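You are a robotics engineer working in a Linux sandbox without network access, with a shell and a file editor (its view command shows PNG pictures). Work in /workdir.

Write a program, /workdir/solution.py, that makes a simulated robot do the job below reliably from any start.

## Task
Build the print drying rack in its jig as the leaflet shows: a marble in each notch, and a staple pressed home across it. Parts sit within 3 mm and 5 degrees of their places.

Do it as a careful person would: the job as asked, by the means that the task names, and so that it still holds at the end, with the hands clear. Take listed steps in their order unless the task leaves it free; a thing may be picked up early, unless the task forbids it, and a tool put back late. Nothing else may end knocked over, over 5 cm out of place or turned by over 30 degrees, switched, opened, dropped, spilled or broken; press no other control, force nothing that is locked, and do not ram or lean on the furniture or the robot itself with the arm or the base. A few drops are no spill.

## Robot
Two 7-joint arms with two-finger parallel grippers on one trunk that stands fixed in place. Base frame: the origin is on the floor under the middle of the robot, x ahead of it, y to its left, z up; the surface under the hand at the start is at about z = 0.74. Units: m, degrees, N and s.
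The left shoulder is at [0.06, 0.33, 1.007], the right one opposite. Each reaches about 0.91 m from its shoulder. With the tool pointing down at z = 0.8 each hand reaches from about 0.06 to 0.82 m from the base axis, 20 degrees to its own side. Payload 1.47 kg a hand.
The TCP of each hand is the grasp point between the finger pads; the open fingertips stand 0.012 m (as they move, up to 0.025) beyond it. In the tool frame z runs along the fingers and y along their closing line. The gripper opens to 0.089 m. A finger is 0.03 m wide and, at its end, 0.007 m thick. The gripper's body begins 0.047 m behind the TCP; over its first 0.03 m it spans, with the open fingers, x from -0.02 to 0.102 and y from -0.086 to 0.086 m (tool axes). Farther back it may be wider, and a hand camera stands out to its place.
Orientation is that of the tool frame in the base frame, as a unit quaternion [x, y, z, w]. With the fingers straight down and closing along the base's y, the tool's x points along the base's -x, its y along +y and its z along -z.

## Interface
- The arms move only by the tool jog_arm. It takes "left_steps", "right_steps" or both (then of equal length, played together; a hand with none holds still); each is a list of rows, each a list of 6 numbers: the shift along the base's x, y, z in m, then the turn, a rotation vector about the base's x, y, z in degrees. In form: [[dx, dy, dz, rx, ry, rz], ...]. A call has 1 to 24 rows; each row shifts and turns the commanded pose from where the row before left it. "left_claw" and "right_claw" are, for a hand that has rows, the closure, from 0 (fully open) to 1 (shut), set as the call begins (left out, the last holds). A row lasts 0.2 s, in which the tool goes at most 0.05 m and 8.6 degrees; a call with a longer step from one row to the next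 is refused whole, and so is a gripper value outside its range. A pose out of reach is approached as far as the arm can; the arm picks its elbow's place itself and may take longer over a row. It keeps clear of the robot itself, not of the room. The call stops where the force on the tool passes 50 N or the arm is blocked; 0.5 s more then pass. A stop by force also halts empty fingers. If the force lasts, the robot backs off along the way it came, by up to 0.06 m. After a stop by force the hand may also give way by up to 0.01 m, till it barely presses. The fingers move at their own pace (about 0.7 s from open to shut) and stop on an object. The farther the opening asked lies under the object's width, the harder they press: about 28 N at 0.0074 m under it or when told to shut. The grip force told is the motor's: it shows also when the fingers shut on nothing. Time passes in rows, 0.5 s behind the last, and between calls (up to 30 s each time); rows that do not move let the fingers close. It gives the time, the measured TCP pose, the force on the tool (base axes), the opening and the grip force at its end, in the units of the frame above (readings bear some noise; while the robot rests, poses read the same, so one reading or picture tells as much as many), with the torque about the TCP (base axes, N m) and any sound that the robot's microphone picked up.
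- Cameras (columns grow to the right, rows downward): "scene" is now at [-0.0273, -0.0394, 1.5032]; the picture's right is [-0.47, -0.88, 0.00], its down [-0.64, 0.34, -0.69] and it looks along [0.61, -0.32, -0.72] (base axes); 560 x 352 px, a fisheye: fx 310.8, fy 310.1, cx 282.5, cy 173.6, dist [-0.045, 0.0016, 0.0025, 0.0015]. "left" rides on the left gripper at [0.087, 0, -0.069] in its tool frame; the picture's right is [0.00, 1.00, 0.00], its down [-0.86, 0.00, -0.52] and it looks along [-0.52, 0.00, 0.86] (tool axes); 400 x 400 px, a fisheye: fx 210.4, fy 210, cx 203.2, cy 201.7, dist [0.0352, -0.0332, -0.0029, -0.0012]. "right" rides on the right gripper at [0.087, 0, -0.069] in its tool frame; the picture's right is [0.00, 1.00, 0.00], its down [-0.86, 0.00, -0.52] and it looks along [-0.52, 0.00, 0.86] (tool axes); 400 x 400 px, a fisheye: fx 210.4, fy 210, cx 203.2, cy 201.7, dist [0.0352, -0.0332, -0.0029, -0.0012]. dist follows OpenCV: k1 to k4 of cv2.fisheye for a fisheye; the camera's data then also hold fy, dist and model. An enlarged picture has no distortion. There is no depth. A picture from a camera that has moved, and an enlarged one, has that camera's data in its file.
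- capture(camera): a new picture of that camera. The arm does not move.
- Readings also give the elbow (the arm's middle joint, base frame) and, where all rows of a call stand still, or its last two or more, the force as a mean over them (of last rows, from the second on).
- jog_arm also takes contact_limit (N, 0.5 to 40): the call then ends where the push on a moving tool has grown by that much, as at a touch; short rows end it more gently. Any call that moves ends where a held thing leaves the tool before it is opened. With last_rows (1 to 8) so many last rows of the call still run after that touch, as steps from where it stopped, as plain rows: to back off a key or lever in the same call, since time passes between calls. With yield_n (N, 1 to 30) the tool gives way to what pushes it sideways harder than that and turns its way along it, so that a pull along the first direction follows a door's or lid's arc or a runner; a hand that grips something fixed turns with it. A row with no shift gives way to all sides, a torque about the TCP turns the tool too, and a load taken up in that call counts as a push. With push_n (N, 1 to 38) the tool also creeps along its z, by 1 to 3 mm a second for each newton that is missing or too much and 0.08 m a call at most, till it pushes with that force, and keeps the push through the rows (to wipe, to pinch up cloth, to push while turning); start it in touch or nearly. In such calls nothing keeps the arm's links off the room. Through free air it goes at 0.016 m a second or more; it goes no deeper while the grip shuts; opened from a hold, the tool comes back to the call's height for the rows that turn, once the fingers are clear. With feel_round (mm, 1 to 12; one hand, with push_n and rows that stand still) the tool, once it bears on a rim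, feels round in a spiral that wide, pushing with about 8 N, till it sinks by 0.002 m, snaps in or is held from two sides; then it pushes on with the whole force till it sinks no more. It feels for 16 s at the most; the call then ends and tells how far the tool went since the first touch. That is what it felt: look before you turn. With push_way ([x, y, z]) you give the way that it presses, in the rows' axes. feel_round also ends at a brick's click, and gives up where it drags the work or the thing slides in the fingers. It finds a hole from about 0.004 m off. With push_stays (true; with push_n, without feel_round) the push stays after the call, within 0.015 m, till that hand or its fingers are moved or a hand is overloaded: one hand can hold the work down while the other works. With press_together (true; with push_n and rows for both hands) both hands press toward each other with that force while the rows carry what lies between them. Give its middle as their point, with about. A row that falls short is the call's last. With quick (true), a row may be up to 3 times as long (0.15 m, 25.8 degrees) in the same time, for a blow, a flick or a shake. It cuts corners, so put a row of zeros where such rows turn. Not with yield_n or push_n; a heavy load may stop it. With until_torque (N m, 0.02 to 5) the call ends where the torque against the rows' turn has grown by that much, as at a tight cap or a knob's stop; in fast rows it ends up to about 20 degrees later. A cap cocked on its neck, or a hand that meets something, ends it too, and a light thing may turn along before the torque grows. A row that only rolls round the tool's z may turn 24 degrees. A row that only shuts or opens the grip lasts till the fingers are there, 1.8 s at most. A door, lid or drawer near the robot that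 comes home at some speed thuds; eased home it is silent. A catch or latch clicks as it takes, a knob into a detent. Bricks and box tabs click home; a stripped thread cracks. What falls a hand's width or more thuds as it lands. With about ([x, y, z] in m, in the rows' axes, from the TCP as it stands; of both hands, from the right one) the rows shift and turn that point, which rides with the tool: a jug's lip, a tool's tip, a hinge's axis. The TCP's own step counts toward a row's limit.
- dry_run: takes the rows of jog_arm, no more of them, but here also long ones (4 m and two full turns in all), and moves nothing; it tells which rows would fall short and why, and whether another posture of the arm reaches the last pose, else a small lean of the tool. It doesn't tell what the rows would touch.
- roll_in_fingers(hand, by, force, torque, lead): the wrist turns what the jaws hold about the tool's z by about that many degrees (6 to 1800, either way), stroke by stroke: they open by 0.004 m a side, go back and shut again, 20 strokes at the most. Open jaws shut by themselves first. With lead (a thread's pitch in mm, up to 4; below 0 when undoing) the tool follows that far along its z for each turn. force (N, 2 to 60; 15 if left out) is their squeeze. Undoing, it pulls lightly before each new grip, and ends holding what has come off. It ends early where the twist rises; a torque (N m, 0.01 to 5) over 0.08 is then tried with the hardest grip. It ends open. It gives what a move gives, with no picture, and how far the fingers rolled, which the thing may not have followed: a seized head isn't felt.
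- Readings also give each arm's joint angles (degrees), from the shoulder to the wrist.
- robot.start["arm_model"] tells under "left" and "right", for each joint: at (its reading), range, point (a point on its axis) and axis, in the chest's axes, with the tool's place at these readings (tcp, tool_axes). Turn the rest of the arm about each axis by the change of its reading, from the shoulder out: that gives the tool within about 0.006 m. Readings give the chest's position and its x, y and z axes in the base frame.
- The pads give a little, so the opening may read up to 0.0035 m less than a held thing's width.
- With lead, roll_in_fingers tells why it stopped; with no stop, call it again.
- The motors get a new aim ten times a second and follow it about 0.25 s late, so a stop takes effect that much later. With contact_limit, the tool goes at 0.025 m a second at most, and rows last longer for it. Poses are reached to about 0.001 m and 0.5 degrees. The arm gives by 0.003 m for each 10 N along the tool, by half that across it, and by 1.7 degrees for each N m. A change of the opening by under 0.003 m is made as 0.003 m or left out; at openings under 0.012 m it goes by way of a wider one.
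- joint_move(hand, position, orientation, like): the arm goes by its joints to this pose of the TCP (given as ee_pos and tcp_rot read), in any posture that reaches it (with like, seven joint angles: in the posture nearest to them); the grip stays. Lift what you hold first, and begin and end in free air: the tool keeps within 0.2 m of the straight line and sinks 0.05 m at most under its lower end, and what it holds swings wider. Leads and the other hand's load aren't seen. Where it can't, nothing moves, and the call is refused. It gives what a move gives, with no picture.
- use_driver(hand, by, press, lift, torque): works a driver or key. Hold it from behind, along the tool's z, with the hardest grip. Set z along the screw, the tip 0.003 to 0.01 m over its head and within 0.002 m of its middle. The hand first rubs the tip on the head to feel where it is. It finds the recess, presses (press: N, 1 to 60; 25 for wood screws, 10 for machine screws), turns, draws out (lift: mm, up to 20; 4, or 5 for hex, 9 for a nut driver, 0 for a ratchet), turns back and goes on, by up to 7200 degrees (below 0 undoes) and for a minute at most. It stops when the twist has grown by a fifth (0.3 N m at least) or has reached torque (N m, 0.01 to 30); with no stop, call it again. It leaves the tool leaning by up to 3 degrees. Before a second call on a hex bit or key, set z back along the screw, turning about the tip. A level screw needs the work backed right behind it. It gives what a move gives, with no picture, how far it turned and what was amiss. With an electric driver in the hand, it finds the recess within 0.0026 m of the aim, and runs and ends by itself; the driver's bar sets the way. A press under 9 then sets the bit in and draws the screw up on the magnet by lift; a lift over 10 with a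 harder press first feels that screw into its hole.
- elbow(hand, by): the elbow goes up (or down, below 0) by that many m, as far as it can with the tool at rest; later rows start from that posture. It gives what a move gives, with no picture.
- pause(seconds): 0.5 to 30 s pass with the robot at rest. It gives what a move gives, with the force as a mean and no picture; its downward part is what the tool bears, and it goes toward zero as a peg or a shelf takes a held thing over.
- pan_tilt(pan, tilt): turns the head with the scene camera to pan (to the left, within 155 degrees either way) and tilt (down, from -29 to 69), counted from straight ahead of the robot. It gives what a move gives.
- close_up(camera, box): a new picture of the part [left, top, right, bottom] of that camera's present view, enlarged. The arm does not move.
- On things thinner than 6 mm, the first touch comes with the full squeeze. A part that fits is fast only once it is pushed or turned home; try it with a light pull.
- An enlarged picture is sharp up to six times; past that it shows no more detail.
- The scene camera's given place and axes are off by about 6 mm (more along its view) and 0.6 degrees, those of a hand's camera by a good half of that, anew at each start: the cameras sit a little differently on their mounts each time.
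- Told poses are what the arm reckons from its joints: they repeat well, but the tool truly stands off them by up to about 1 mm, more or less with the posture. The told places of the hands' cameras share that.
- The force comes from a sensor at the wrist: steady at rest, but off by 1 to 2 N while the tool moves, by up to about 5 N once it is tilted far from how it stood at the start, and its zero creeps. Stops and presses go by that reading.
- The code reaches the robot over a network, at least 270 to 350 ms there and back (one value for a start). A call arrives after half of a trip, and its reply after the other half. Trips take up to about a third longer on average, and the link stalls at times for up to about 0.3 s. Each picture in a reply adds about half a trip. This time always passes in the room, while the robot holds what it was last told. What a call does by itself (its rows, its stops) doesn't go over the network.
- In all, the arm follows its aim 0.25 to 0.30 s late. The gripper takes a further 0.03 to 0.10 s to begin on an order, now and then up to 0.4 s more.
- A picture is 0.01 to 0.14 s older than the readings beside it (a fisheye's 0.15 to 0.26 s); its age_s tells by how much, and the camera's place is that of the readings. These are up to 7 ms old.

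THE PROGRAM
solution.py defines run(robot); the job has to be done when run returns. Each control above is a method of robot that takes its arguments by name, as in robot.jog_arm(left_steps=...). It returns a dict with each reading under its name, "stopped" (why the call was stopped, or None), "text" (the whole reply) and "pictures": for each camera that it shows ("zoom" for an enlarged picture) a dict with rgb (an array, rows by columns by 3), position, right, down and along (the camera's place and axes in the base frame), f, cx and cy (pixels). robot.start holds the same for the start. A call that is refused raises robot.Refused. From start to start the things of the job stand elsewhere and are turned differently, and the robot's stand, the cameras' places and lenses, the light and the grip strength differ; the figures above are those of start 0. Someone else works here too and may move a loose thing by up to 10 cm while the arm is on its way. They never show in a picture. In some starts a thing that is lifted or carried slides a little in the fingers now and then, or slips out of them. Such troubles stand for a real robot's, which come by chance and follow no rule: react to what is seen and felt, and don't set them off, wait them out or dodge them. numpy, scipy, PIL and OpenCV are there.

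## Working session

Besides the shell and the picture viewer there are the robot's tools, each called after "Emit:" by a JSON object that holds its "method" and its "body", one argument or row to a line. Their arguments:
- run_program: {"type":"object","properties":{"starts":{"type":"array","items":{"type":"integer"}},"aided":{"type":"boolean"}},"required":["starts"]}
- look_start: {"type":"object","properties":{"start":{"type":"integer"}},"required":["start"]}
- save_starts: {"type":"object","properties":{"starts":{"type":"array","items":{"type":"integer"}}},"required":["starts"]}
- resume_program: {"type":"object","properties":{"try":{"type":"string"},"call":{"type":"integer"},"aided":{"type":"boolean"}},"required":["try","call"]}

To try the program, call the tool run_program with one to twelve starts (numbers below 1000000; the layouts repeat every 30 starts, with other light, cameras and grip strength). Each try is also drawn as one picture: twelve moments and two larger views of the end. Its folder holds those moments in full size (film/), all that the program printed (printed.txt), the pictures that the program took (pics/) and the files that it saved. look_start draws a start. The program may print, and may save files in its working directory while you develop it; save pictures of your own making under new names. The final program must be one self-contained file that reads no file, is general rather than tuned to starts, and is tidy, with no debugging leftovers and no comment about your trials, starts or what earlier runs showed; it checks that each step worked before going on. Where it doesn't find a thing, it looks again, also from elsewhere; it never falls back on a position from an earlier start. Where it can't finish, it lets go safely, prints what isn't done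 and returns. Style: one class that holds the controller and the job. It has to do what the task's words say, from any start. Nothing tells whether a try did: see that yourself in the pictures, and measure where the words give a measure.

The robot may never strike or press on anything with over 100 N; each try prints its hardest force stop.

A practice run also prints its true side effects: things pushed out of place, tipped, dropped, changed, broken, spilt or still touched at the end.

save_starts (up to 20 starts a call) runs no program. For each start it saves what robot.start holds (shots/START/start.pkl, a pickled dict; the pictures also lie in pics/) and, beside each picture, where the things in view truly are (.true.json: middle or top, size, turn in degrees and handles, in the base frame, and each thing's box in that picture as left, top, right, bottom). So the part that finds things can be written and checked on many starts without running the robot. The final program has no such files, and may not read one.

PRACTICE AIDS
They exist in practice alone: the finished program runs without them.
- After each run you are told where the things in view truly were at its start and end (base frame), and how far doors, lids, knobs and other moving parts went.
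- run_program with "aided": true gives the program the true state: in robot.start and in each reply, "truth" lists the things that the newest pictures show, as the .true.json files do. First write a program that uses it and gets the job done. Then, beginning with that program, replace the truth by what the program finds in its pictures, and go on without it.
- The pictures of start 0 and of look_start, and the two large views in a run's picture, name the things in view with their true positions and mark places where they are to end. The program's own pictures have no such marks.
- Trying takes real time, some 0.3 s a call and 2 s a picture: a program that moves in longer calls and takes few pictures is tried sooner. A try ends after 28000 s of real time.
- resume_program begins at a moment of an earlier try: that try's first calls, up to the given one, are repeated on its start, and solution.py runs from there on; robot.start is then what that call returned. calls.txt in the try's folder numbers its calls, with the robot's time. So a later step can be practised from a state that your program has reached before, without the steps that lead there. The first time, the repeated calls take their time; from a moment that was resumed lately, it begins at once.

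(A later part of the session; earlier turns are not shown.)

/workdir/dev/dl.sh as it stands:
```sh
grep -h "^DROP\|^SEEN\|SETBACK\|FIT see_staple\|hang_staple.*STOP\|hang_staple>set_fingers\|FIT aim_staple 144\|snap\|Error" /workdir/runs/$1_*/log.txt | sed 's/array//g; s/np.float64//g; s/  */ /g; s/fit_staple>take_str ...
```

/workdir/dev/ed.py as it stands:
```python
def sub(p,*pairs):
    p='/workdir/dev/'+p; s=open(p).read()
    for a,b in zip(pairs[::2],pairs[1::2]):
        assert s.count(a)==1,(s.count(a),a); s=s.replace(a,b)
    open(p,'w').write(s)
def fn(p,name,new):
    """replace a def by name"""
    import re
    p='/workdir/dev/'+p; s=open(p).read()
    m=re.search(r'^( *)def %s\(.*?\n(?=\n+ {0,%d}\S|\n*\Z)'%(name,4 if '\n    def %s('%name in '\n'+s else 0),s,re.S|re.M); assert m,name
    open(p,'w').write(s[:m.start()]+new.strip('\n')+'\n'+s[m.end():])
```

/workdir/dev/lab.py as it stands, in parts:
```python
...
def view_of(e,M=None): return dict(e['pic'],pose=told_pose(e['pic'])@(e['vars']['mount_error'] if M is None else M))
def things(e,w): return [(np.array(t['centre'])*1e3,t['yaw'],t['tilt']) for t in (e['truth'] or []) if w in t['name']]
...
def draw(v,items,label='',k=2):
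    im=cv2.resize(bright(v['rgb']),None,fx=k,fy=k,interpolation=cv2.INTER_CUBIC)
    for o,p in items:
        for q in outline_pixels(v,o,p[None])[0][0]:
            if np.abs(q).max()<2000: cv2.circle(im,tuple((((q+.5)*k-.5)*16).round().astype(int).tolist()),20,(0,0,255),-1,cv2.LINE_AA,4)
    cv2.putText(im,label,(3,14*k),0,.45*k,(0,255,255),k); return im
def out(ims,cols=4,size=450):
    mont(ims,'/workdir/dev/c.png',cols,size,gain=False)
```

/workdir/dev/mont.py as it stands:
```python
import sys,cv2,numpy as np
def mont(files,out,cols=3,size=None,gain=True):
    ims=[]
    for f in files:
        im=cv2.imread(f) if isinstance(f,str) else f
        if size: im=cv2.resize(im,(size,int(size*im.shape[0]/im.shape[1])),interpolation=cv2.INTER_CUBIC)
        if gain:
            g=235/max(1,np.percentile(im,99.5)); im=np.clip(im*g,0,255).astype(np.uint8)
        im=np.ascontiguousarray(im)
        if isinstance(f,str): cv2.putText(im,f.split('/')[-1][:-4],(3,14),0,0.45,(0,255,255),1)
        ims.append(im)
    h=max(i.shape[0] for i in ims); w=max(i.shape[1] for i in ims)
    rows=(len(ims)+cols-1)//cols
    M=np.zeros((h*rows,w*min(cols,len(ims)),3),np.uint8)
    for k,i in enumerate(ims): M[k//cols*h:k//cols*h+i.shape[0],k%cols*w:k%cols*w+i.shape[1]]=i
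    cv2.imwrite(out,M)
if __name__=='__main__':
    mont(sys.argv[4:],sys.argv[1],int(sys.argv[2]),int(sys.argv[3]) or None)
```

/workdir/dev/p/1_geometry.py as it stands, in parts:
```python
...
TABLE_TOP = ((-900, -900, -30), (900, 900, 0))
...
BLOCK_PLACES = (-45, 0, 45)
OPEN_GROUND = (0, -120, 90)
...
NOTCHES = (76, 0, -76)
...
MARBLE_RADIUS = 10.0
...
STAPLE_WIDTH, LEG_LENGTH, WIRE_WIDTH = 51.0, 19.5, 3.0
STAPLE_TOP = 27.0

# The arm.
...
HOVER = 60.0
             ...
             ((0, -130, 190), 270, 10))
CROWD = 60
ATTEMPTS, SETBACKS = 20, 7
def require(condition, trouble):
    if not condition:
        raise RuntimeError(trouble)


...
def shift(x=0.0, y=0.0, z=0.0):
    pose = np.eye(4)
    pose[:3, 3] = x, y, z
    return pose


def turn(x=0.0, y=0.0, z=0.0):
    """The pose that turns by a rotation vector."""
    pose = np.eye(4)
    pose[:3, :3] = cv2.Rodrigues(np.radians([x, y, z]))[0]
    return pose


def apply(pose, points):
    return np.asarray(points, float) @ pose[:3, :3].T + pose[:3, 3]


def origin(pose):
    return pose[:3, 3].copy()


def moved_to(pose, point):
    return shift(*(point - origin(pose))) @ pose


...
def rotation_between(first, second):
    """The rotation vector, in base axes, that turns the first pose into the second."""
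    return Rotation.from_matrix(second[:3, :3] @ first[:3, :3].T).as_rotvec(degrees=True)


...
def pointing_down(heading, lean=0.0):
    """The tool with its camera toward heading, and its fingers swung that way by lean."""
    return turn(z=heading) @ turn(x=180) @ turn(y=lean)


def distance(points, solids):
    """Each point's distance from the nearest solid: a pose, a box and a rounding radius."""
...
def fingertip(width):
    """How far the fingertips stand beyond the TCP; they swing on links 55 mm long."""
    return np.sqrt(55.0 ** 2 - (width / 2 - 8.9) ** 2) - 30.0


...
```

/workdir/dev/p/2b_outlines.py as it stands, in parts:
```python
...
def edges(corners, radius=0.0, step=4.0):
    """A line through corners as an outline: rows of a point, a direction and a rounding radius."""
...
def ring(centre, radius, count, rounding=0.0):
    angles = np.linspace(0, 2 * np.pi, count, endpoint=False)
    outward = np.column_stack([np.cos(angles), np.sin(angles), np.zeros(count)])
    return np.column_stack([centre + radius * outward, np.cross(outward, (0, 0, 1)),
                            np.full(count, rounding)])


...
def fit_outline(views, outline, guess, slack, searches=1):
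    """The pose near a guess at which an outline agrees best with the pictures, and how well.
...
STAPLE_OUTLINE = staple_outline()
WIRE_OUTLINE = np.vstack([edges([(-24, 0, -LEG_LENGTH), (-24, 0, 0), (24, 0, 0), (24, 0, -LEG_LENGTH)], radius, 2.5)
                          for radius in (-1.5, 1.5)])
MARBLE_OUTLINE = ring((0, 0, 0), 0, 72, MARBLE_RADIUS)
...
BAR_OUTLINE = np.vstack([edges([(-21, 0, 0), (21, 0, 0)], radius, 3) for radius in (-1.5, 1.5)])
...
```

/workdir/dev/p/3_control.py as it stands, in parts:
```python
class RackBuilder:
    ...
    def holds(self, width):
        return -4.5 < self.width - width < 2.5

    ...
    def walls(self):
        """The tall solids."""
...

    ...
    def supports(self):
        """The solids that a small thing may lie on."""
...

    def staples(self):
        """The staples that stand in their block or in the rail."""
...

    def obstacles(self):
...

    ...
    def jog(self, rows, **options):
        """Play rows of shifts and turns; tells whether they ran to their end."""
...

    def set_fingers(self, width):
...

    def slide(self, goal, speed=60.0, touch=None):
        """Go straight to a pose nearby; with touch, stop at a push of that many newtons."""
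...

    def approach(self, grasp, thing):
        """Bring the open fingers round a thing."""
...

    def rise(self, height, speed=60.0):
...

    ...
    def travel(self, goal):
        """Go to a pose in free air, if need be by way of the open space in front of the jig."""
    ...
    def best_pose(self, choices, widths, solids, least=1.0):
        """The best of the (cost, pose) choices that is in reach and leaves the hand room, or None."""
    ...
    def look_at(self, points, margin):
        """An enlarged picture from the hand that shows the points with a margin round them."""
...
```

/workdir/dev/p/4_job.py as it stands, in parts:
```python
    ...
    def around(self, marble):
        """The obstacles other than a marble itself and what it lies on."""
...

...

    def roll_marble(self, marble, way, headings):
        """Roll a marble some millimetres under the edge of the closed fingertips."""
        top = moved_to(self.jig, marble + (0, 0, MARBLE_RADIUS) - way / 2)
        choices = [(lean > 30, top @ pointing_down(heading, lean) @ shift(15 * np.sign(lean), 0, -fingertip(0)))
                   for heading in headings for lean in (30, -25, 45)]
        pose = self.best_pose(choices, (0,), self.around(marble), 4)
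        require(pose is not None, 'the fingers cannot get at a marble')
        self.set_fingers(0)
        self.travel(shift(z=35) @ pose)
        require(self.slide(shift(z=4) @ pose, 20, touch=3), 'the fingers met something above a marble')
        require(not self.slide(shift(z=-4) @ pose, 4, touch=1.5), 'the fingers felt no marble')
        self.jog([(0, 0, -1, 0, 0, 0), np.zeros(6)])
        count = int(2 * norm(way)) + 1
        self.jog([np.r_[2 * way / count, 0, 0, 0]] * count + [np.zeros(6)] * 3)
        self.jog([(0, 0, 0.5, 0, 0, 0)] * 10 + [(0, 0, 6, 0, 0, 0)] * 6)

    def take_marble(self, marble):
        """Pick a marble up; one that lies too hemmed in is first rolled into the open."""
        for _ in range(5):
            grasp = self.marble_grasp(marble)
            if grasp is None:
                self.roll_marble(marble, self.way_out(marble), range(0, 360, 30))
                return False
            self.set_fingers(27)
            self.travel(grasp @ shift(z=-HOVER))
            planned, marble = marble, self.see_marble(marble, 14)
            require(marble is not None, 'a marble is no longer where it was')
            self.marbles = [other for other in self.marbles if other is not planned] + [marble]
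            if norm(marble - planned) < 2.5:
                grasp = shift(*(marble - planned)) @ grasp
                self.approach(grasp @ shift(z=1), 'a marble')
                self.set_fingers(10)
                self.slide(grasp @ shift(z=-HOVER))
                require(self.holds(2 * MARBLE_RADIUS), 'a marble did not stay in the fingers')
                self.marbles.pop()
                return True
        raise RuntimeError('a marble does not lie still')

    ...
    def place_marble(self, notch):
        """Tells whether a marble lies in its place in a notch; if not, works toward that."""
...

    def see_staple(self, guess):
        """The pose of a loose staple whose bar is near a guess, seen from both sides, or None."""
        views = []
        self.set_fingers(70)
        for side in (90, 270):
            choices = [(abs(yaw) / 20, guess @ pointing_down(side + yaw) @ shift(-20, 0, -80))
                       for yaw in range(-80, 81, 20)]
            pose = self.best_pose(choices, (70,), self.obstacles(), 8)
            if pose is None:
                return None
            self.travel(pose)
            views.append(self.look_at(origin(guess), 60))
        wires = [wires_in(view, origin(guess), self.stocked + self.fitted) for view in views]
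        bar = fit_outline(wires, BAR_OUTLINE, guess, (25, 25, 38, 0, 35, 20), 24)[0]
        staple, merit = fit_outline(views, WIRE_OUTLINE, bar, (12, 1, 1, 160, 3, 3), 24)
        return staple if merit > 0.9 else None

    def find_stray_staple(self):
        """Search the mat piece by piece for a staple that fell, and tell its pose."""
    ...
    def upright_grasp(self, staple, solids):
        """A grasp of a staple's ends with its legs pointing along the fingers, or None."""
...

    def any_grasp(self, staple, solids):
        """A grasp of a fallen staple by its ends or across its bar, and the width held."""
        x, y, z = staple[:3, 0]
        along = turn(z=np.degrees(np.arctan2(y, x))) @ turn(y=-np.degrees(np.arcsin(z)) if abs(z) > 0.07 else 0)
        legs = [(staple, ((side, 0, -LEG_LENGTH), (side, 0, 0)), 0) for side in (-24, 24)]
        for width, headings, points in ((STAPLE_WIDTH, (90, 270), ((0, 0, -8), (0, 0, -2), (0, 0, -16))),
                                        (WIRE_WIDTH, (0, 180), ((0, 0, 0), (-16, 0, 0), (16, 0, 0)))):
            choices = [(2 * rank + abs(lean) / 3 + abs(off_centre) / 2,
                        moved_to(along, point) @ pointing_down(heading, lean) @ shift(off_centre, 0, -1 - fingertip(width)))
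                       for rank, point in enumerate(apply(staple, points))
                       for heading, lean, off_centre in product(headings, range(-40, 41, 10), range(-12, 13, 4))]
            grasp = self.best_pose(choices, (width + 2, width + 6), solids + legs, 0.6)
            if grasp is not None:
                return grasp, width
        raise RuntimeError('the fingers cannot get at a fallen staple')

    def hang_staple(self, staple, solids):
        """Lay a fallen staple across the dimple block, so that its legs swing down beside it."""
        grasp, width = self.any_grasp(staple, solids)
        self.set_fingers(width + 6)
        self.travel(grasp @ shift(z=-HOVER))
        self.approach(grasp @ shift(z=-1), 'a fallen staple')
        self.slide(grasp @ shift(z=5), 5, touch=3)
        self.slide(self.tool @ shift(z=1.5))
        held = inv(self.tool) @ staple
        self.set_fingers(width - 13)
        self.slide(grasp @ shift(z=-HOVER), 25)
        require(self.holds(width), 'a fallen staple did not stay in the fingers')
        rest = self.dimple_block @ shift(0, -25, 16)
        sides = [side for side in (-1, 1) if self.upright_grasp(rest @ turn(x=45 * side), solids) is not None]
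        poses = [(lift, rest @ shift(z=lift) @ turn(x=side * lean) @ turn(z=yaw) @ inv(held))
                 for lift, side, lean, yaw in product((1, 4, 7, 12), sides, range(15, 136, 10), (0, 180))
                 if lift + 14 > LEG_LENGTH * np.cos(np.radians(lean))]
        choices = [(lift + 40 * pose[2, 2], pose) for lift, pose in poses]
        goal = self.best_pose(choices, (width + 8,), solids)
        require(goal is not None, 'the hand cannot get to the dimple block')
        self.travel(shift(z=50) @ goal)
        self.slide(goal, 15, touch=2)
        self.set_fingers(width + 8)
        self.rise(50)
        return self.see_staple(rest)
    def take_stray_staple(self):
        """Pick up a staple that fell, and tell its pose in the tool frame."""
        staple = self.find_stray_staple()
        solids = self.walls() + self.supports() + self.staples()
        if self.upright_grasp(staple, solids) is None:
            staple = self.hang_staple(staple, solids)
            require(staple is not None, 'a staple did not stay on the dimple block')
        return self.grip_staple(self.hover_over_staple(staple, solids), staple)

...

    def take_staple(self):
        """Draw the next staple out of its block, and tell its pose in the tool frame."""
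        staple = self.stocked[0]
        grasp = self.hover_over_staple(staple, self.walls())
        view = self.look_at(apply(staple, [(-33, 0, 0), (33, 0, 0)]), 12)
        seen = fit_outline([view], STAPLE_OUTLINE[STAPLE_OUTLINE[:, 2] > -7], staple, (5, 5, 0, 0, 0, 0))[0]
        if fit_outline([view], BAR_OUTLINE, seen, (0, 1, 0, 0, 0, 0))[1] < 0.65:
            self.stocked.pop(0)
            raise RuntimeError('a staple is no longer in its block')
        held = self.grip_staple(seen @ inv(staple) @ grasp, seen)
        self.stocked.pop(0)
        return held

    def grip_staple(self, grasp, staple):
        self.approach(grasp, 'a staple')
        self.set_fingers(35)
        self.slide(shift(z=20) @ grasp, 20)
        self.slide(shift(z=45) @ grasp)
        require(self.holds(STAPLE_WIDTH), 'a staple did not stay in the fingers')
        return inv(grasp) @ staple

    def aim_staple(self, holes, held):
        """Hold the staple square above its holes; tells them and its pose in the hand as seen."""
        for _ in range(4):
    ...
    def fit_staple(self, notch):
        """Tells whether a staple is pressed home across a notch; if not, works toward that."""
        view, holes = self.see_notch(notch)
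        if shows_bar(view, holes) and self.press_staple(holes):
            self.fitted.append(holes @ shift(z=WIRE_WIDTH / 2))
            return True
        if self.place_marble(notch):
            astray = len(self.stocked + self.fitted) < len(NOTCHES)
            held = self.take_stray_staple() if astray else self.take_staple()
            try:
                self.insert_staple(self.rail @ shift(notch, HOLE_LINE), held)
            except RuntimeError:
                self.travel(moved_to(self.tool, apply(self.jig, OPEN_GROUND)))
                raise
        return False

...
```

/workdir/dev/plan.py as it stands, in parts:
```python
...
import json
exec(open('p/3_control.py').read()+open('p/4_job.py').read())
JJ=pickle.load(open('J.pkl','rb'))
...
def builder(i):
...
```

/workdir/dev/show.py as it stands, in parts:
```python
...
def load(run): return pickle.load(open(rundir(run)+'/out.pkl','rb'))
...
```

```bash
cd /workdir/runs; grep -B6 -A8 "stopped on its way" 031_start83/log.txt | cut -c1-260; for s in 75 83 43 60 64 67; do echo == $s; grep -h "^DROP\|^SEEN\|SETBACK\|FIT see_staple\|hang_staple.*STOP\|hang_staple>set_fingers\|snap\|Error" 031_start$s/log.txt | sed 's/array//g; s/np.float64//g; s/  */ /g; s/fit_staple>take_stray_staple>//; s/ at \[.*//; s/STOP.*/STOP/; s/.*heard.*snap.*/snap/; s/\(FIT see_staple [0-9]* [0-9.]*\).*/\1/' | cut -c1-130 | head -32 | tr '\n' ';' ; echo; done
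```

```text
  FIT take_staple 28 1.03 [0. 1. 0.] [ 0.  0. -0.] at [501.7 -54.2 766.3]
#129 t258.2 fit_staple>take_staple>grip_staple>approach>slide [500.3 -55.  782.2] F [0.  0.1 0.7] w 60.5 0.0 
#130 t259.7 fit_staple>take_staple>grip_staple>set_fingers [500.3 -54.8 782.5] F [-0.2  0.3  0.9] w 51.1 28.4 
#131 t261.9 fit_staple>take_staple>grip_staple>slide [500.6 -54.3 801.9] F [0.1 0.4 0.5] w 51.1 28.0 
#132 t263.6 fit_staple>take_staple>grip_staple>slide [500.4 -54.6 826.7] F [0.  0.3 0.2] w 49.1 1.4 
#133 t264.5 fit_staple>insert_staple>travel>swing [500.4 -54.7 826.4] F [-0.3  0.5  0.5] w 35.3 0.1 STOP stopped (right hand): the held thing left the tool; the commanded pose is now the measured one
SETBACK the arm was stopped on its way
#134 t272.2 fit_staple>travel>swing [ 465.1 -255.2  830.9] F [ 0.  -0.1 -0.2] w 35.3 0.1 
#135 t275.0 fit_staple>see_notch>travel>swing [ 581.8 -249.7  832.9] F [0.4 0.2 0.1] w 35.3 0.0 
#136 pic52 fit_staple>see_notch>look_at
  FIT see_notch 73 1.65 [-0.8  0.2  0. ] [ 0. -0.  0.] at [ 582.7 -331.1  774.5]
  FIT shows_bar 28 0.02 [-0.  -1.5 -1.7] [ 0.  -0.   0.7] at [ 581.2 -331.2  777.8]
#137 pic53 fit_staple>place_marble>see_notch>look_at
  FIT see_notch 73 1.71 [-0.7  0.3  0. ] [ 0. -0.  0.] at [ 582.8 -331.2  774.5]
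  FIT find_marble 72 1.91 [ 0.5 -0.9 -2.1] [ 0. -0.  0.] at [ 583.4 -329.2  764.5]
== 75
DROP 0.6186693150005554 0;SETBACK dropped; FIT see_staple 28 0.68; FIT see_staple 72 1.09;SEEN true [-22.5 -69.9 1.4] (-79.0, 90) est (([-0.8, -0.4, 0.2]), (85.0));#191 t364.4 hang_staple>set_fingers [ 594.2 -179.5 840.9] F [-0.2 0.4 0.1] w 57.2 0.1 ;#194 t374.9 hang_staple>slide [ 561.1 -184.1 761.8] F [0.4 0. 0.7] w 57.2 0.2 STOP;#196 t378.1 hang_staple>set_fingers [ 561.8 -184.4 762.9] F [-1.5 -1. 7.2] w 51.2 28.0 ;#200 t391.6 hang_staple>set_fingers [ 558.9 -394.4 777. ] F [0.1 0. 0.6] w 59.2 0.0 ; FIT see_staple 28 0.95; FIT see_staple 72 1.12;SEEN true [188.5 -70.4 8.4] (-90.0, 40) est (([ 3.3, 0. , -0.4]), (22.0));snap;DROP 0.24480115737697647 -15;SETBACK dropped; FIT see_staple 28 0.62; FIT see_staple 72 1.15;SEEN true [-163.2 -30.9 15.4] (-90.0, 80) est (([ 0.1, -0.4, 1.1]), (81.0));#272 t560.5 hang_staple>set_fingers [612.3 -39.8 840.6] F [ 0. 0.2 -0.1] w 8.5 0.0 ;#277 t575.1 hang_staple>set_fingers [595.1 -53.2 778.6] F [-0.5 0.4 1.1] w 3.2 25.0 ;#281 t590.6 hang_staple>set_fingers [ 572.5 -386.5 790.9] F [0.4 0.3 0.2] w 10.8 0.0 ; FIT see_staple 28 1.01; FIT see_staple 72 1.11;SEEN true [189.5 -71.4 8.4] (95.0, 40) est (([ 2.7, 0.1, -0.5]), (23.0));snap;DROP 0.375910779192709 0;SETBACK dropped; FIT see_staple 28 0.74; FIT see_staple 72 1.14;SEEN true [-161.9 8. 15.4] (-92.0, 80) est (([ 0.8, -1.2, -0.1]), (72.0));#352 t759.1 hang_staple>set_fingers [669.9 -39.5 841. ] F [0.7 0.2 0. ] w 8.5 0.0 ;#357 t773.7 hang_staple>set_fingers [650.7 -52.9 778.1] F [-1.4 0.1 2.4] w 3.2 24.6 ;
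== 83
SETBACK the rail slipped out of the fingers;SETBACK the arm was stopped on its way; FIT see_staple 28 0.72; FIT see_staple 72 1.2;SEEN true [-203.1 -80.6 18.2] (-47.0, 90) est (([ 1.3, -0.9, 0.6]), (96.0));#161 t312.6 hang_staple>set_fingers [524.6 -31.3 841. ] F [0. 0.3 0.2] w 57.2 0.0 ;#164 t323.4 hang_staple>slide [501.4 -58.1 778.9] F [-0.4 0.2 0.5] w 57.2 0.0 STOP;#166 t326.1 hang_staple>set_fingers [502.6 -57.8 780.1] F [-1.2 -0.4 6.9] w 51.1 28.1 ;#170 t340.2 hang_staple>set_fingers [ 503.9 -444.7 778.7] F [-0.1 0.5 -0.2] w 59.2 0.0 ; FIT see_staple 28 0.92; FIT see_staple 72 1.11;SEEN true [189.9 -71.3 8.2] (-87.0, 40) est (([ 2.2, -0.1, -0.8]), (24.0));snap;DROP 1.0 15;SETBACK dropped; FIT see_staple 28 0.98; FIT see_staple 72 1.19;SEEN true [ 0.8 0.5 36.2] (-93.0, 90) est (([ 0.3, -1.5, -0.6]), (79.0));#242 t503.6 hang_staple>set_fingers [ 619.1 -252.5 841. ] F [-0.3 0.2 0.3] w 57.2 0.1 ;#245 t510.8 hang_staple>slide [ 587.7 -257.9 796.8] F [-0.6 0.3 0.5] w 57.2 0.4 STOP;#247 t513.7 hang_staple>set_fingers [ 588.3 -258.1 797.9] F [-0.6 -0.1 6.1] w 51.1 28.1 ;#251 t527.7 hang_staple>set_fingers [ 511.6 -444.6 776.5] F [-0.4 0.5 0. ] w 59.2 0.0 ; FIT see_staple 28 0.96; FIT see_staple 72 1.14;SEEN true [188.9 -71.3 8.2] (-90.0, 40) est (([ 3.2, -0. , -0.3]), (24.0));snap;DROP 0.6674802900128871 -15;SETBACK dropped; FIT see_staple 28 0.7; FIT see_staple 72 0.96;SEEN true [-142.2 -45.6 5.2] (-142.0, 60) est (([ 0.3, -1.5, 1.5]), (56.0));#324 t693.2 hang_staple>set_fingers [ 557. -139.3 841.2] F [-0.5 0.3 -0.3] w 57.2 0.1 ;
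== 43
SETBACK the rail slipped out of the fingers;DROP 0.22631016859537215 0;SETBACK dropped; FIT see_staple 28 0.84; FIT see_staple 72 1.13;SEEN true [-130.9 -61.5 1.1] (-90.0, 90) est (([ 0.6, -0.6, 0.3]), (87.0)); FIT see_staple 28 0.85; FIT see_staple 72 1.1;SEEN true [-130.9 -61.5 1.1] (-90.0, 90) est (([ 0.6, -0.5, 0.5]), (88.0)); FIT see_staple 28 0.83; FIT see_staple 72 1.09;SEEN true [-130.9 -61.5 1.1] (-90.0, 90) est (([ 0.6, -0.7, 0.4]), (87.0));
== 60
DROP 0.8946049552326034 0;SETBACK dropped;SETBACK the fingers met something above a marble;SETBACK the fingers met something above a marble;SETBACK the fingers met something above a marble;
== 64
DROP 0.47377712948090367 -15;SETBACK dropped; FIT see_staple 28 0.69; FIT see_staple 72 1.12;SEEN true [-67.4 -61.6 1.1] (-94.0, 90) est (([ 1.2, -0.3, 2.1]), (86.0));#171 t316.2 hang_staple>set_fingers [ 535.3 -191.5 840.5] F [0.3 0.6 0. ] w 57.3 0.0 ;#176 t329.9 hang_staple>set_fingers [ 515.2 -185.9 763.4] F [-1.3 -0.5 6.4] w 51.2 26.5 ;#179 t343.4 hang_staple>slide [ 522.9 -443.7 777.7] F [0.3 0.8 0.6] w 51.2 26.3 STOP;#180 t344.8 hang_staple>set_fingers [ 522.8 -443.8 777.7] F [0.4 0.8 0.3] w 59.2 0.1 ; FIT see_staple 28 1.05; FIT see_staple 72 1.2;SEEN true [189.6 -70.2 8.1] (90.0, 40) est (([ 4. , -0.4, 0.1]), (23.0));snap;DROP 0.8447595399592936 0;SETBACK dropped;SETBACK the fingers met something above a marble; FIT see_staple 28 0.96; FIT see_staple 72 0.88;SEEN true [-10.2 13.2 26.1] (173.0, 9) est None; FIT see_staple 28 0.39; FIT see_staple 72 0.83;SEEN true [-199.3 4.6 16.1] (-90.0, 0) est None; FIT see_staple 28 0.94; FIT see_staple 72 0.91;SEEN true [-10.2 13.2 26.1] (173.0, 9) est (([0.5, 0.5, 3.8]), (10.0));#395 t824.9 hang_staple>set_fingers [ 600.2 -260.1 840.8] F [0.2 0.9 0.2] w 57.3 0.0 ;#398 t832.1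 hang_staple>slide [ 593.7 -252.2 800.9] F [-0.3 -0.6 1.2] w 57.3 0.7 STOP;#400 t835.5 hang_staple>set_fingers [ 594.2 -252.6 801.7] F [-1.1 -2.1 5.3] w 38.0 0.1 ;SETBACK a fallen staple did not stay in the fingers; FIT see_staple 28 0.95; FIT see_staple 72 0.88;SEEN true [-11.2 14.2 27.1] (174.0, 10) est None;
== 67
DROP 0.15197012215991515 0;SETBACK dropped; FIT see_staple 28 0.78; FIT see_staple 72 1.12;SEEN true [-92.7 -84.5 1.6] (87.0, 90) est (([ 0.8, -1.5, -0.5]), (81.0));#169 t340.8 hang_staple>set_fingers [ 579.2 -220.6 840.6] F [ 0.1 -0.1 -0.1] w 56.9 0.1 ;#172 t351.4 hang_staple>slide [ 551.8 -214.8 761.5] F [ 0.2 -0.2 0. ] w 56.9 0.1 STOP;#174 t354.2 hang_staple>set_fingers [ 552.3 -215.2 762.6] F [-1. -0.6 6.4] w 51.1 28.2 ;SETBACK the hand cannot get to the dimple block; FIT see_staple 28 0.79; FIT see_staple 72 1.09;SEEN true [-91.7 -84.5 1.6] (87.0, 90) est (([-0.4, -1.1, 0. ]), (96.0));#205 t409.4 hang_staple>set_fingers [ 578.6 -221.1 840.7] F [-0.2 -0.2 -0.4] w 57.2 0.1 ;#208 t420.1 hang_staple>slide [ 550.9 -215.2 761.6] F [-0.5 -0.1 0.3] w 57.2 0.0 STOP;#210 t423.1 hang_staple>set_fingers [ 551.5 -215.7 762.7] F [-0.7 -0.1 6.1] w 51.1 27.1 ;SETBACK the hand cannot get to the dimple block; FIT see_staple 28 0.78; FIT see_staple 72 1.09;SEEN true [-90.7 -84.5 1.6] (86.0, 90) est (([ 0.2, -0.9, -0.5]), (81.0));#241 t479.5 hang_staple>set_fingers [ 578. -222.3 839.9] F [-0.1 -0.3 -0.3] w 57.2 0.0 ;#244 t490.1 hang_staple>slide [ 551. -216. 761.6] F [-0.1 -0.4 0.2] w 57.2 0.2 STOP;#246 t493.2 hang_staple>set_fingers [ 551.7 -216. 762.7] F [-0.6 -0.4 6.3] w 51.1 27.2 ;SETBACK the hand cannot get to the dimple block;
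```

```bash
cd /workdir/runs; grep "^SEEN\|FIT aim_staple\|insert_staple>slide.*STOP\|grip_staple>set_f" 031_start64/log.txt | sed 's/array//g; s/np.float64//g; s/  */ /g; s/fit_staple>//;  s/STOP.*/STOP/' | tail -42 | head -22 | cut -c1-150; grep "FIT aim_staple" 031_start75/log.txt | sed 's/  */ /g' | head -9; cd ../dev; cat > t29.py <<'E'
from lab import *
ims=[]
L=load('31/64'); E=[e for e in L if 'see_staple' in e['name']]
for k in (2,4,len(E)-2):
    for e in E[k:k+2]: ims.append(draw(view_of(e),[(f[1],f[2]) for f in E[k+1]['fits'][1:2]]))
E=[e for e in L if 'aim_staple' in e['name']]
for e in (E[-9],E[-1]): ims.append(draw(view_of(e),[(f[1],f[2]) for f in e['fits'][1:]]))
out(ims,4,400)
E
python t29.py
```

```text
SEEN true [-199.3 4.6 16.1] (-90.0, 0) est None
SEEN true [-10.2 13.2 26.1] (173.0, 9) est (([0.5, 0.5, 3.8]), (10.0))
SEEN true [-11.2 14.2 27.1] (174.0, 10) est None
SEEN true [-199.3 4.6 16.1] (-90.0, 0) est None
SEEN true [-11.2 14.2 27.1] (174.0, 10) est (([0.5, 0. , 2.7]), (10.0))
SEEN true [188.6 -60.2 8.1] (-91.0, 40) est (([ 3.4, -0.1, -1. ]), (19.0))
#475 t984.6 take_stray_staple>grip_staple>set_fingers [ 537.1 -442. 771.1] F [-0.5 0.9 0.6] w 51.2 28.1 
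 FIT aim_staple 144 0.59 [-0.8 -4. 1.2] [-0.5 0.5 0.9] at [ 578. -254.5 816.1]
 FIT aim_staple 144 0.97 [-0.1 1.6 -0.5] [-20. 2.9 1.2] at [ 583.6 -255.1 814.5]
 FIT aim_staple 73 1.9 [-0.7 1.9 0. ] [-0. 0. 0.] at [ 584.5 -253.9 775.2]
 FIT aim_staple 144 1.16 [0.3 0. 0.1] [-0.5 -0.2 -0.4] at [ 584.7 -255.1 814.5]
 FIT aim_staple 144 1.21 [0.3 0.3 0. ] [-1.8 -0.2 -0.5] at [ 585. -255.1 814.4]
 FIT aim_staple 73 1.59 [-1. 2.8 0. ] [-0. 0. 0.] at [ 585.4 -253.6 775.2]
#484 t1027.2 insert_staple>insert_staple>slide [ 578.1 -253.4 803.3] F [0.3 1. 0.2] w 51.2 28.3 STOP
 FIT aim_staple 144 0.96 [-0.1 -0.5 0.3] [-0.5 -0.5 -1.7] at [ 584.9 -253.2 815. ]
 FIT aim_staple 144 1.12 [ 0.1 -0.1 0.2] [-3.3 -0.1 -0.1] at [ 585.3 -253.3 814.9]
 FIT aim_staple 73 1.64 [-0.9 2.1 0. ] [-0. 0. 0.] at [ 584.8 -253.7 775.2]
#489 t1051.0 insert_staple>insert_staple>slide [ 576.9 -252.3 808.1] F [0.5 0.9 0.1] w 51.2 28.2 STOP
 FIT aim_staple 144 1.24 [ 0.3 0.2 -0. ] [-0.5 0. 0.4] at [ 584.8 -253.5 815.2]
 FIT aim_staple 144 0.9 [ 0.5 0.2 -0.1] [-20. 0.5 2.7] at [ 584.8 -253.7 815.1]
 FIT aim_staple 73 1.64 [-0.9 2.4 0. ] [-0. 0. 0.] at [ 585. -253.7 775.2]
#494 t1073.4 insert_staple>insert_staple>slide [ 578. -252.2 808.9] F [0.6 1. 0.4] w 51.2 27.9 STOP
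 FIT aim_staple 144 0.51 [ 0.3 -3.2 -1.6] [-0.5 0.5 7.1] at [ 628.7 -281.7 812.5]
 FIT aim_staple 144 0.97 [ 0.1 -0.6 -2.2] [-17.9 -0.3 0.6] at [ 631.4 -281.5 812. ]
 FIT aim_staple 73 1.85 [0.3 0.7 0. ] [-0. -0. 0.] at [ 633.1 -281.9 774.2]
 FIT aim_staple 144 1.16 [-0.3 0.8 0.7] [-0.5 0.1 0.3] at [ 633.2 -281.8 814.4]
 FIT aim_staple 144 1.2 [-0.3 1. 0.6] [-1.4 0.1 0.4] at [ 633.4 -281.8 814.3]
 FIT aim_staple 73 1.65 [0. 1.6 0. ] [-0. -0. 0.] at [ 634. -281.6 774.2]
 FIT aim_staple 144 0.54 [-0.8 -4. -1.5] [-0.5 0.5 1.9] at [ 627.6 -205.7 812.9]
 FIT aim_staple 144 0.99 [-1. 0.3 -1.6] [-17.1 -0.1 1. ] at [ 631.9 -205.5 812.8]
 FIT aim_staple 73 1.88 [-0.2 1.5 0. ] [-0. -0. 0.] at [ 633.3 -205.4 774.7]
```

View /workdir/dev/c.png

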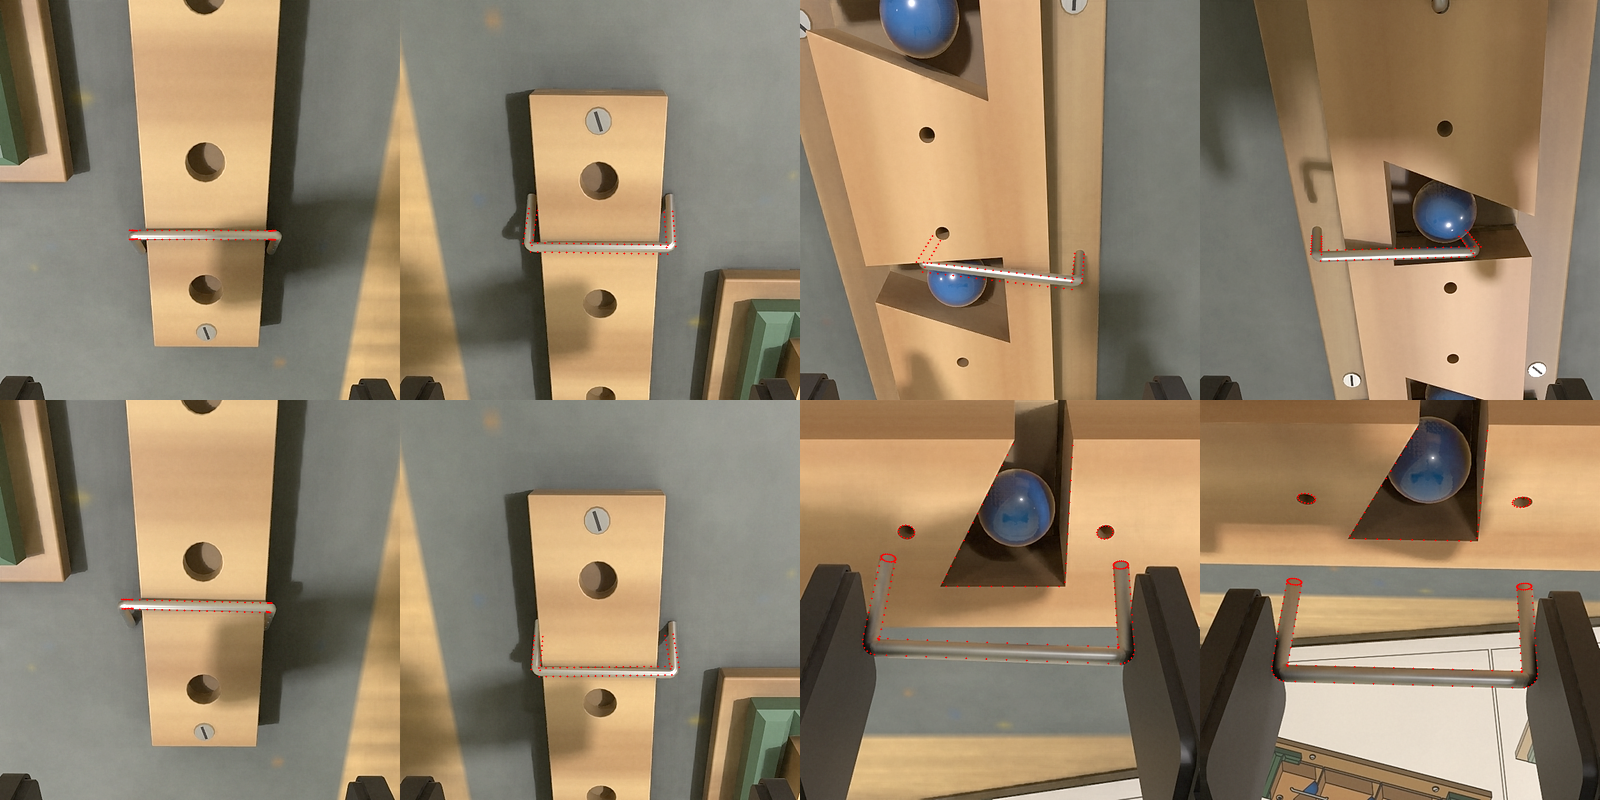

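```bash
cd /workdir/dev; cat > t30.py <<'E'
from lab import *
R={}
for d in sorted(glob.glob('../runs/02[24]_*')):
    r='%d/%s'%(int(d[8:11]),d.split('start')[1])
    for e in load(r):
        if e['name'].endswith('take_staple>look_at') and e.get('fits'):
            v=view_of(e); g0=e['fits'][0][2]
            g=min((e['vars']['staple_block']@shift(0,y,25.5) for y in BLOCK_PLACES),key=lambda p:norm(origin(p)-origin(g0)))
            T=min(things(e,'staple'),key=lambda t:norm(t[0]-origin(g)))[0]+(0,0,8.5)
            for k,sl in enumerate(((5,5,0,0,0,0),(5,5,2,0,0,6),(6,6,3,0,0,8))):
                p,m=fit_outline([v],STAPLE_OUTLINE[STAPLE_OUTLINE[:,2]>-7],g,sl,1 if k==0 else 6)
                mb=fit_outline([v],BAR_OUTLINE,p,(0,1,0,0,0,0))[1]
                R.setdefault(k,[]).append([*(origin(p)-T),rotation_between(g,p)[2],m,mb])
for k in R:
    a=np.array(R[k]); print(k,len(a),'\n mean',a.mean(0),'\n min',a.min(0),'\n max',a.max(0),'\n std',a.std(0))
E
python t30.py
```

```text
0 54 
 mean [0.43 0.35 0.89 0.   0.7  1.11] 
 min [-0.48 -0.46  0.03  0.    0.53  0.86] 
 max [1.73 1.73 1.68 0.   1.02 1.43] 
 std [0.58 0.54 0.49 0.   0.1  0.11]
1 54 
 mean [ 0.77  0.39 -0.08  0.63  0.73  0.9 ] 
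 min [-0.35 -0.68 -1.6  -2.2   0.57  0.6 ] 
 max [2.4  1.84 2.88 1.68 1.04 1.37] 
 std [0.67 0.5  1.17 1.09 0.08 0.2 ]
2 54 
 mean [ 0.81  0.39 -0.15  0.68  0.73  0.9 ] 
 min [-0.31 -0.44 -2.94 -2.43  0.57  0.59] 
 max [2.46 1.83 3.3  1.72 1.04 1.37] 
 std [0.69 0.47 1.3  1.1  0.08 0.2 ]
```

```bash
cd /workdir/dev; cat > /tmp/e.py <<'E'
import sys; sys.path.insert(0,'/workdir/dev')
from ed import *
J='p/4_job.py'
fn(J,'way_out','''
    def way_out(self, points, radius, solids):
        """A short way that takes a small thing, given as rounded points, toward open ground."""
        ways = ring((0, 0, 0), 9, 24)[:, :3] @ self.jig[:3, :3].T
        paths = ways[:, None] * np.arange(1, 9)[:, None]
        room = np.min([distance(point + paths, solids) for point in points], axis=0) - radius
        openness = np.cumprod(room > -2, axis=1) * np.minimum(room + 2, 15)
        return ways[openness.sum(axis=1).argmax()]
''')
fn(J,'roll_marble','''
    def stroke(self, tops, way, headings, solids):
        """Set the edge of the closed fingertips lightly on one of the tops, and draw it along."""
        choices = [(lean > 30, moved_to(self.jig, top) @ pointing_down(heading, lean)
                    @ shift(15 * np.sign(lean), 0, -fingertip(0)))
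                   for top, heading, lean in product(tops, headings, (30, -25, 45))]
        pose = self.best_pose(choices, (0,), solids, 4)
        require(pose is not None, 'the fingers cannot get at a part')
        self.set_fingers(0)
        self.travel(shift(z=35) @ pose)
        require(self.slide(shift(z=4) @ pose, 20, touch=3), 'the fingers met something too soon')
        require(not self.slide(shift(z=-4) @ pose, 4, touch=1.5), 'the fingers felt nothing')
        self.jog([(0, 0, -1, 0, 0, 0), np.zeros(6)])
        count = int(norm(way)) + 1
        self.jog([np.r_[way / count, 0, 0, 0]] * count + [np.zeros(6)] * 3)
        self.jog([(0, 0, 0.5, 0, 0, 0)] * 10 + [(0, 0, 6, 0, 0, 0)] * 6)

    def roll_marble(self, marble, way, headings):
        """Roll a marble some millimetres; the fingers on its top go twice as far."""
        self.stroke([marble + (0, 0, MARBLE_RADIUS) - way / 2], 2 * way, headings, self.around(marble))
''')
sub(J,"self.roll_marble(marble, self.way_out(marble), range(0, 360, 30))","""way = self.way_out([marble], MARBLE_RADIUS, self.around(marble))
                self.roll_marble(marble, way, ALL_HEADINGS)""")
sub('p/1_geometry.py',"CROWD = 60","ALL_HEADINGS = range(0, 360, 30)\nCROWD = 60","STAPLE_TOP = 27.0","STAPLE_TOP = 27.0\nHANG_ANGLE = 42  # of the legs of a staple that hangs across the dimple block")
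sub(J,"def see_staple(self, guess):","def see_staple(self, guess, tilt=0, tilt_slack=160):",
 "fit_outline(views, WIRE_OUTLINE, bar, (12, 1, 1, 160, 3, 3), 24)","fit_outline(views, WIRE_OUTLINE, bar @ turn(x=tilt), (12, 1, 1, tilt_slack, 3, 3), 24)",
 "        bar = fit_outline(wires, BAR_OUTLINE, guess, (25, 25, 38, 0, 35, 20), 24)[0]","        bar, shine = fit_outline(wires, BAR_OUTLINE, guess, (25, 25, 38, 0, 35, 20), 24)",
 "return staple if merit > 0.9 else None","return staple if shine > 0.5 and merit > 0.8 else None")
fn(J,'any_grasp','''
    def any_grasp(self, staple, solids):
        """A grasp of a fallen staple by its ends or across its bar, or None, and the width held."""
        x, y, z = staple[:3, 0]
        slope = np.degrees(np.arcsin(z)) if abs(z) > 0.07 else 0
        along = turn(z=np.degrees(np.arctan2(y, x))) @ turn(y=-slope)
        legs = [(staple, ((side, 0, -LEG_LENGTH), (side, 0, 0)), 0) for side in (-24, 24)]
        for width, headings, points in ((STAPLE_WIDTH, (90, 270), ((0, 0, -8), (0, 0, -2), (0, 0, -16))),
                                        (WIRE_WIDTH, (0, 180), ((0, 0, 0), (-16, 0, 0), (16, 0, 0)))):
            choices = []
            for (rank, point), heading, lean, off_centre in product(
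                    enumerate(apply(staple, points)), headings, range(-40, 41, 10), range(-12, 13, 4)):
                hand = moved_to(along, point) @ pointing_down(heading, lean)
                hard_to_hang = staple[:3, 2] @ hand[:3, :3] @ (-1, 1, 0)
                cost = 2 * rank + abs(lean) / 3 + abs(off_centre) / 2 + 5 * hard_to_hang
                choices.append((cost, hand @ shift(off_centre, 0, -1 - fingertip(width))))
            grasp = self.best_pose(choices, (width + 2, width + 6), solids + legs, 0.6)
            if grasp is not None:
                break
        return grasp, width

    def drag_staple(self, staple):
        """Draw a staple that lies too hemmed in toward open ground."""
        wire = apply(staple, edges(WIRE_CORNERS, step=8)[:, :3])
        low, high = wire[:, 2].min(), wire[:, 2].max()
        beside = [solid for solid in self.obstacles() if apply(solid[0], solid[1][1])[2] > low + 3]
        way = 2 * self.way_out(wire, WIRE_WIDTH / 2, beside)
        self.stroke(wire[wire[:, 2] > high - 3] + (0, 0, WIRE_WIDTH / 2), way, ALL_HEADINGS, beside)

    def lift_fallen_staple(self, staple, grasp, width):
        """Feel for the ground beside a staple and pick it up; tells its pose in the tool frame."""
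        self.set_fingers(width + 6)
        self.travel(grasp @ shift(z=-HOVER))
        self.approach(grasp @ shift(z=-1), 'a fallen staple')
        self.slide(grasp @ shift(z=5), 5, touch=3)
        self.slide(self.tool @ shift(z=1.5))
        held = inv(self.tool) @ staple
        self.set_fingers(width - 13)
        self.slide(grasp @ shift(z=-HOVER), 25)
        require(self.holds(width), 'a fallen staple did not stay in the fingers')
        return held

    def lay_down_staple(self, held, rest, side, solids):
        """Open the fingers with the bar just over a rest and the legs toward one side, if they can."""
        choices = []
        for lift, tilt, yaw in product((1, 4, 7, 12), range(15, 136, 10), (0, 180)):
            pose = rest @ shift(z=lift) @ turn(x=side * tilt) @ turn(z=yaw) @ inv(held)
            if lift + 14 > LEG_LENGTH * np.cos(np.radians(tilt)):
                choices.append((lift + 40 * pose[2, 2], pose))
        opening = round(self.width) + 8
        goal = self.best_pose(choices, (opening,), solids)
        if goal is not None:
            self.travel(shift(z=50) @ goal)
            self.slide(goal, 15, touch=2)
            self.set_fingers(opening)
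            self.rise(50)
        return goal is not None
''')
fn(J,'hang_staple','''
    def hang_staple(self, held, solids):
        """Lay a staple across the dimple block, so that its legs swing down beside it.

        If the hand holds it the wrong way round for that, it is laid on open ground instead.
        """
        rest = self.dimple_block @ shift(0, -25, 16)
        for side in (1, -1):
            in_reach = self.upright_grasp(rest @ turn(x=side * HANG_ANGLE), solids) is not None
            if in_reach and self.lay_down_staple(held, rest, side, solids):
                staple = self.see_staple(rest, side * HANG_ANGLE, 0)
                require(staple is not None and abs(staple[2, 3] - rest[2, 3]) < 5,
                        'a staple did not stay on the dimple block')
                self.stocked.insert(0, staple)
                return
        ground = self.jig @ shift(*OPEN_GROUND[:2], 16)
        require(self.lay_down_staple(held, ground, 1, solids), 'there is no room to lay a staple down')
''')
fn(J,'take_stray_staple','''
    def retrieve_staple(self):
        """Work toward a fallen staple hanging where it can be taken like the others."""
        staple = self.find_stray_staple()
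        solids = self.walls() + self.supports() + self.staples()
        grasp, width = self.any_grasp(staple, solids)
        if grasp is None:
            self.drag_staple(staple)
        else:
            self.hang_staple(self.lift_fallen_staple(staple, grasp, width), solids)
''')
fn(J,'hover_over_staple','@@')
fn(J,'grip_staple','@@')
s=open(J).read().replace('@@\n\n',''); open(J,'w').write(s)
fn(J,'take_staple','''
    def take_staple(self):
        """Draw the next staple out of its block, and tell its pose in the tool frame."""
        staple = self.stocked[0]
        grasp = self.upright_grasp(staple, self.walls() + [(self.jig, TABLE_TOP, 0)])
        require(grasp is not None, 'the fingers cannot get at a staple')
        held = inv(grasp) @ staple
        self.set_fingers(60)
        self.travel(grasp @ shift(z=-40))
        view = self.look_at(apply(staple, [(-33, 0, 0), (33, 0, 0)]), 12)
        seen = fit_outline([view], STAPLE_OUTLINE[STAPLE_OUTLINE[:, 2] > -7], staple, (5, 5, 0, 0, 0, 0))[0]
        if fit_outline([view], BAR_OUTLINE, seen, (0, 1, 0, 0, 0, 2))[1] < 0.65:
            self.stocked.pop(0)
            raise RuntimeError('a staple is no longer where it was')
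        grasp = seen @ inv(held)
        self.approach(grasp, 'a staple')
        self.set_fingers(35)
        self.slide(shift(z=20) @ grasp, 20)
        self.slide(shift(z=45) @ grasp)
        require(self.holds(STAPLE_WIDTH), 'a staple did not stay in the fingers')
        self.stocked.pop(0)
        return held
''')
sub(J,"""        if self.place_marble(notch):
            astray = len(self.stocked + self.fitted) < len(NOTCHES)
            held = self.take_stray_staple() if astray else self.take_staple()
""","""        if len(self.stocked + self.fitted) < len(NOTCHES):
            self.retrieve_staple()
        elif self.place_marble(notch):
            held = self.take_staple()
""")
sub('p/2b_outlines.py',"""WIRE_OUTLINE = np.vstack([edges([(-24, 0, -LEG_LENGTH), (-24, 0, 0), (24, 0, 0), (24, 0, -LEG_LENGTH)], radius, 2.5)
                          for radius in (-1.5, 1.5)])""","""WIRE_CORNERS = ((-24, 0, -LEG_LENGTH), (-24, 0, 0), (24, 0, 0), (24, 0, -LEG_LENGTH))
WIRE_OUTLINE = np.vstack([edges(WIRE_CORNERS, radius, 2.5) for radius in (-1.5, 1.5)])""")
E
python /tmp/e.py; cat plan.py; grep -n "def " p/4_job.py | wc -l; bash mk.sh
```

```text
from lab import *
import json
exec(open('p/3_control.py').read()+open('p/4_job.py').read())
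JJ=pickle.load(open('J.pkl','rb'))
class R: pass
def builder(i):
    r=R(); r.start=pickle.load(open(f'../shots/{i}/start.pkl','rb')); b=RackBuilder(r); T={}
    for f in glob.glob(f'../shots/{i}/pics/*.true.json'):
        d=json.load(open(f)); d=d if isinstance(d,list) else d['things']
        for t in d: T[t['name'],tuple(t['centre'])]=t
    b.jig=shift(*JJ[i],TABLE)@turn(z=-90); b.staple_block=b.jig@shift(-200,-40); b.dimple_block=b.jig@shift(190,-40)
    b.leaflet=b.jig@shift(0,115)@turn(x=-28)
    for (n,c),t in T.items():
        c=np.array(c)*1e3
        if 'marble' in n: b.marbles.append(c)
        if 'notched' in n: b.rail=shift(*c)@turn(z=t['yaw'])@shift(z=13)
        if 'rack leaflet' in n: b.leaflet=shift(c[0],c[1],TABLE)@turn(z=t['yaw'])@shift(y=-95)@turn(x=-28)
    return b
if __name__=='__main__':
  for i in range(30):
    b=builder(i); loose=b.rail; s=''
    for m in b.marbles:
        u=apply(inv(b.jig),m); b.rail=loose if abs(u[2]-19)<1.5 else b.jig@shift(z=35); t=time.time(); g=b.marble_grasp(m)
        if g is None: s+=f' NONE{u.round().tolist()} {time.time()-t:.0f}s'
        else:
            body=np.vstack([hand_points(20),hand_points(27)]); room=distance(apply(g,body),b.around(m)).min(); lean=np.degrees(np.arcsin(g[2,0]))
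            if room<3 or abs(lean)>20: s+=f' {u.round().astype(int).tolist()} room {room:.1f} lean {lean:.0f} {time.time()-t:.0f}s'
    if s: print(i,s,flush=True)
40
```

```bash
cd /workdir/dev; cat > /tmp/e.py <<'E'
import sys; sys.path.insert(0,'/workdir/dev')
from ed import *
J='p/4_job.py'
sub(J,"""        if fit_outline([view], BAR_OUTLINE, seen, (0, 1, 0, 0, 0, 2))[1] < 0.65:
            self.stocked.pop(0)
            raise RuntimeError('a staple is no longer where it was')
""","""        merit = fit_outline([view], BAR_OUTLINE, seen, (0, 1, 0, 0, 0, 2))[1]
        self.stocked.pop(0)
        require(merit > 0.65, 'a staple is no longer where it was')
""","""        self.stocked.pop(0)
        return held""","        return held")
E
python /tmp/e.py; cat > t31.py <<'E'
from plan import *
for i in range(30):
    b=builder(i); b.rail=b.jig@shift(z=35); b.marbles=[]; b.stocked=[b.staple_block@shift(0,y,25.5) for y in (0,45)]
    solids=b.walls()+b.supports()+b.staples(); s=''
    b.travel=b.set_fingers=b.rise=lambda *a,**k:None; b.slide=lambda *a,**k:True
    rest=b.dimple_block@shift(0,-25,16); t=time.time()
    ok=[sd for sd in (1,-1) if b.upright_grasp(rest@turn(x=sd*42),solids) is not None]
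    for st in (b.jig@shift(0,-125,1.5)@turn(x=90),b.jig@shift(0,-125,1.5)@turn(x=-90),b.jig@shift(-200,-80,19.5)@turn(x=-90)):
        g,w=b.any_grasp(st,solids)
        if g is None: s+=' none'; continue
        b.reading['right_width']=w/1000; held=inv(g)@st
        r=next((sd for sd in ok if b.lay_down_staple(held,rest,sd,solids)),None)
        s+=f' {w:.0f}:{r}' + ('' if r else str(b.lay_down_staple(held,b.jig@shift(0,-120,16),1,solids)))
    print(i,ok,s,round(time.time()-t),end=' | ',flush=True)
E
timeout 550 python t31.py
```

```text
0 [1, -1]  51:1 51:1 51:1 1 | 1 [-1]  51:-1 51:-1 51:-1 2 | 2 [1]  51:1 51:1 51:1 2 | 3 [1, -1]  51:1 51:1 51:1 1 | 4 [-1]  51:-1 51:-1 51:-1 2 | 5 [1, -1]  51:1 51:1 51:1 1 | 6 [1, -1]  51:1 51:1 51:1 1 | 7 [1, -1]  51:1 51:1 51:1 2 | 8 [1, -1]  51:1 51:1 51:1 1 | 9 [1, -1]  51:1 51:1 51:1 1 | 10 [-1]  51:-1 51:-1 51:-1 3 | 11 [1, -1]  51:1 51:1 51:1 1 | 12 [-1]  51:-1 51:-1 51:-1 3 | 13 [1, -1]  51:1 51:1 51:1 1 | 14 [1, -1]  51:1 51:1 51:1 1 | 15 [1, -1]  51:1 51:1 51:1 1 | 16 [1, -1]  51:1 51:1 51:1 1 | 17 [-1]  51:-1 51:-1 51:-1 1 | 18 [1, -1]  51:1 51:1 51:1 1 | 19 [-1]  51:-1 51:-1 51:-1 2 | 20 [1, -1]  51:1 51:1 51:1 1 | 21 [1, -1]  51:1 51:1 51:1 2 | 22 [-1]  51:-1 51:-1 51:-1 2 | 23 [-1]  51:-1 51:-1 51:-1 2 | 24 [1]  51:1 51:1 51:1 2 | 25 [1, -1]  51:1 51:1 51:1 1 | 26 [1, -1]  51:1 51:1 51:1 2 | 27 [-1]  51:-1 51:-1 51:-1 2 | 28 [1, -1]  51:1 51:1 51:1 2 | 29 [1, -1]  51:1 51:1 51:1 1 | 
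```

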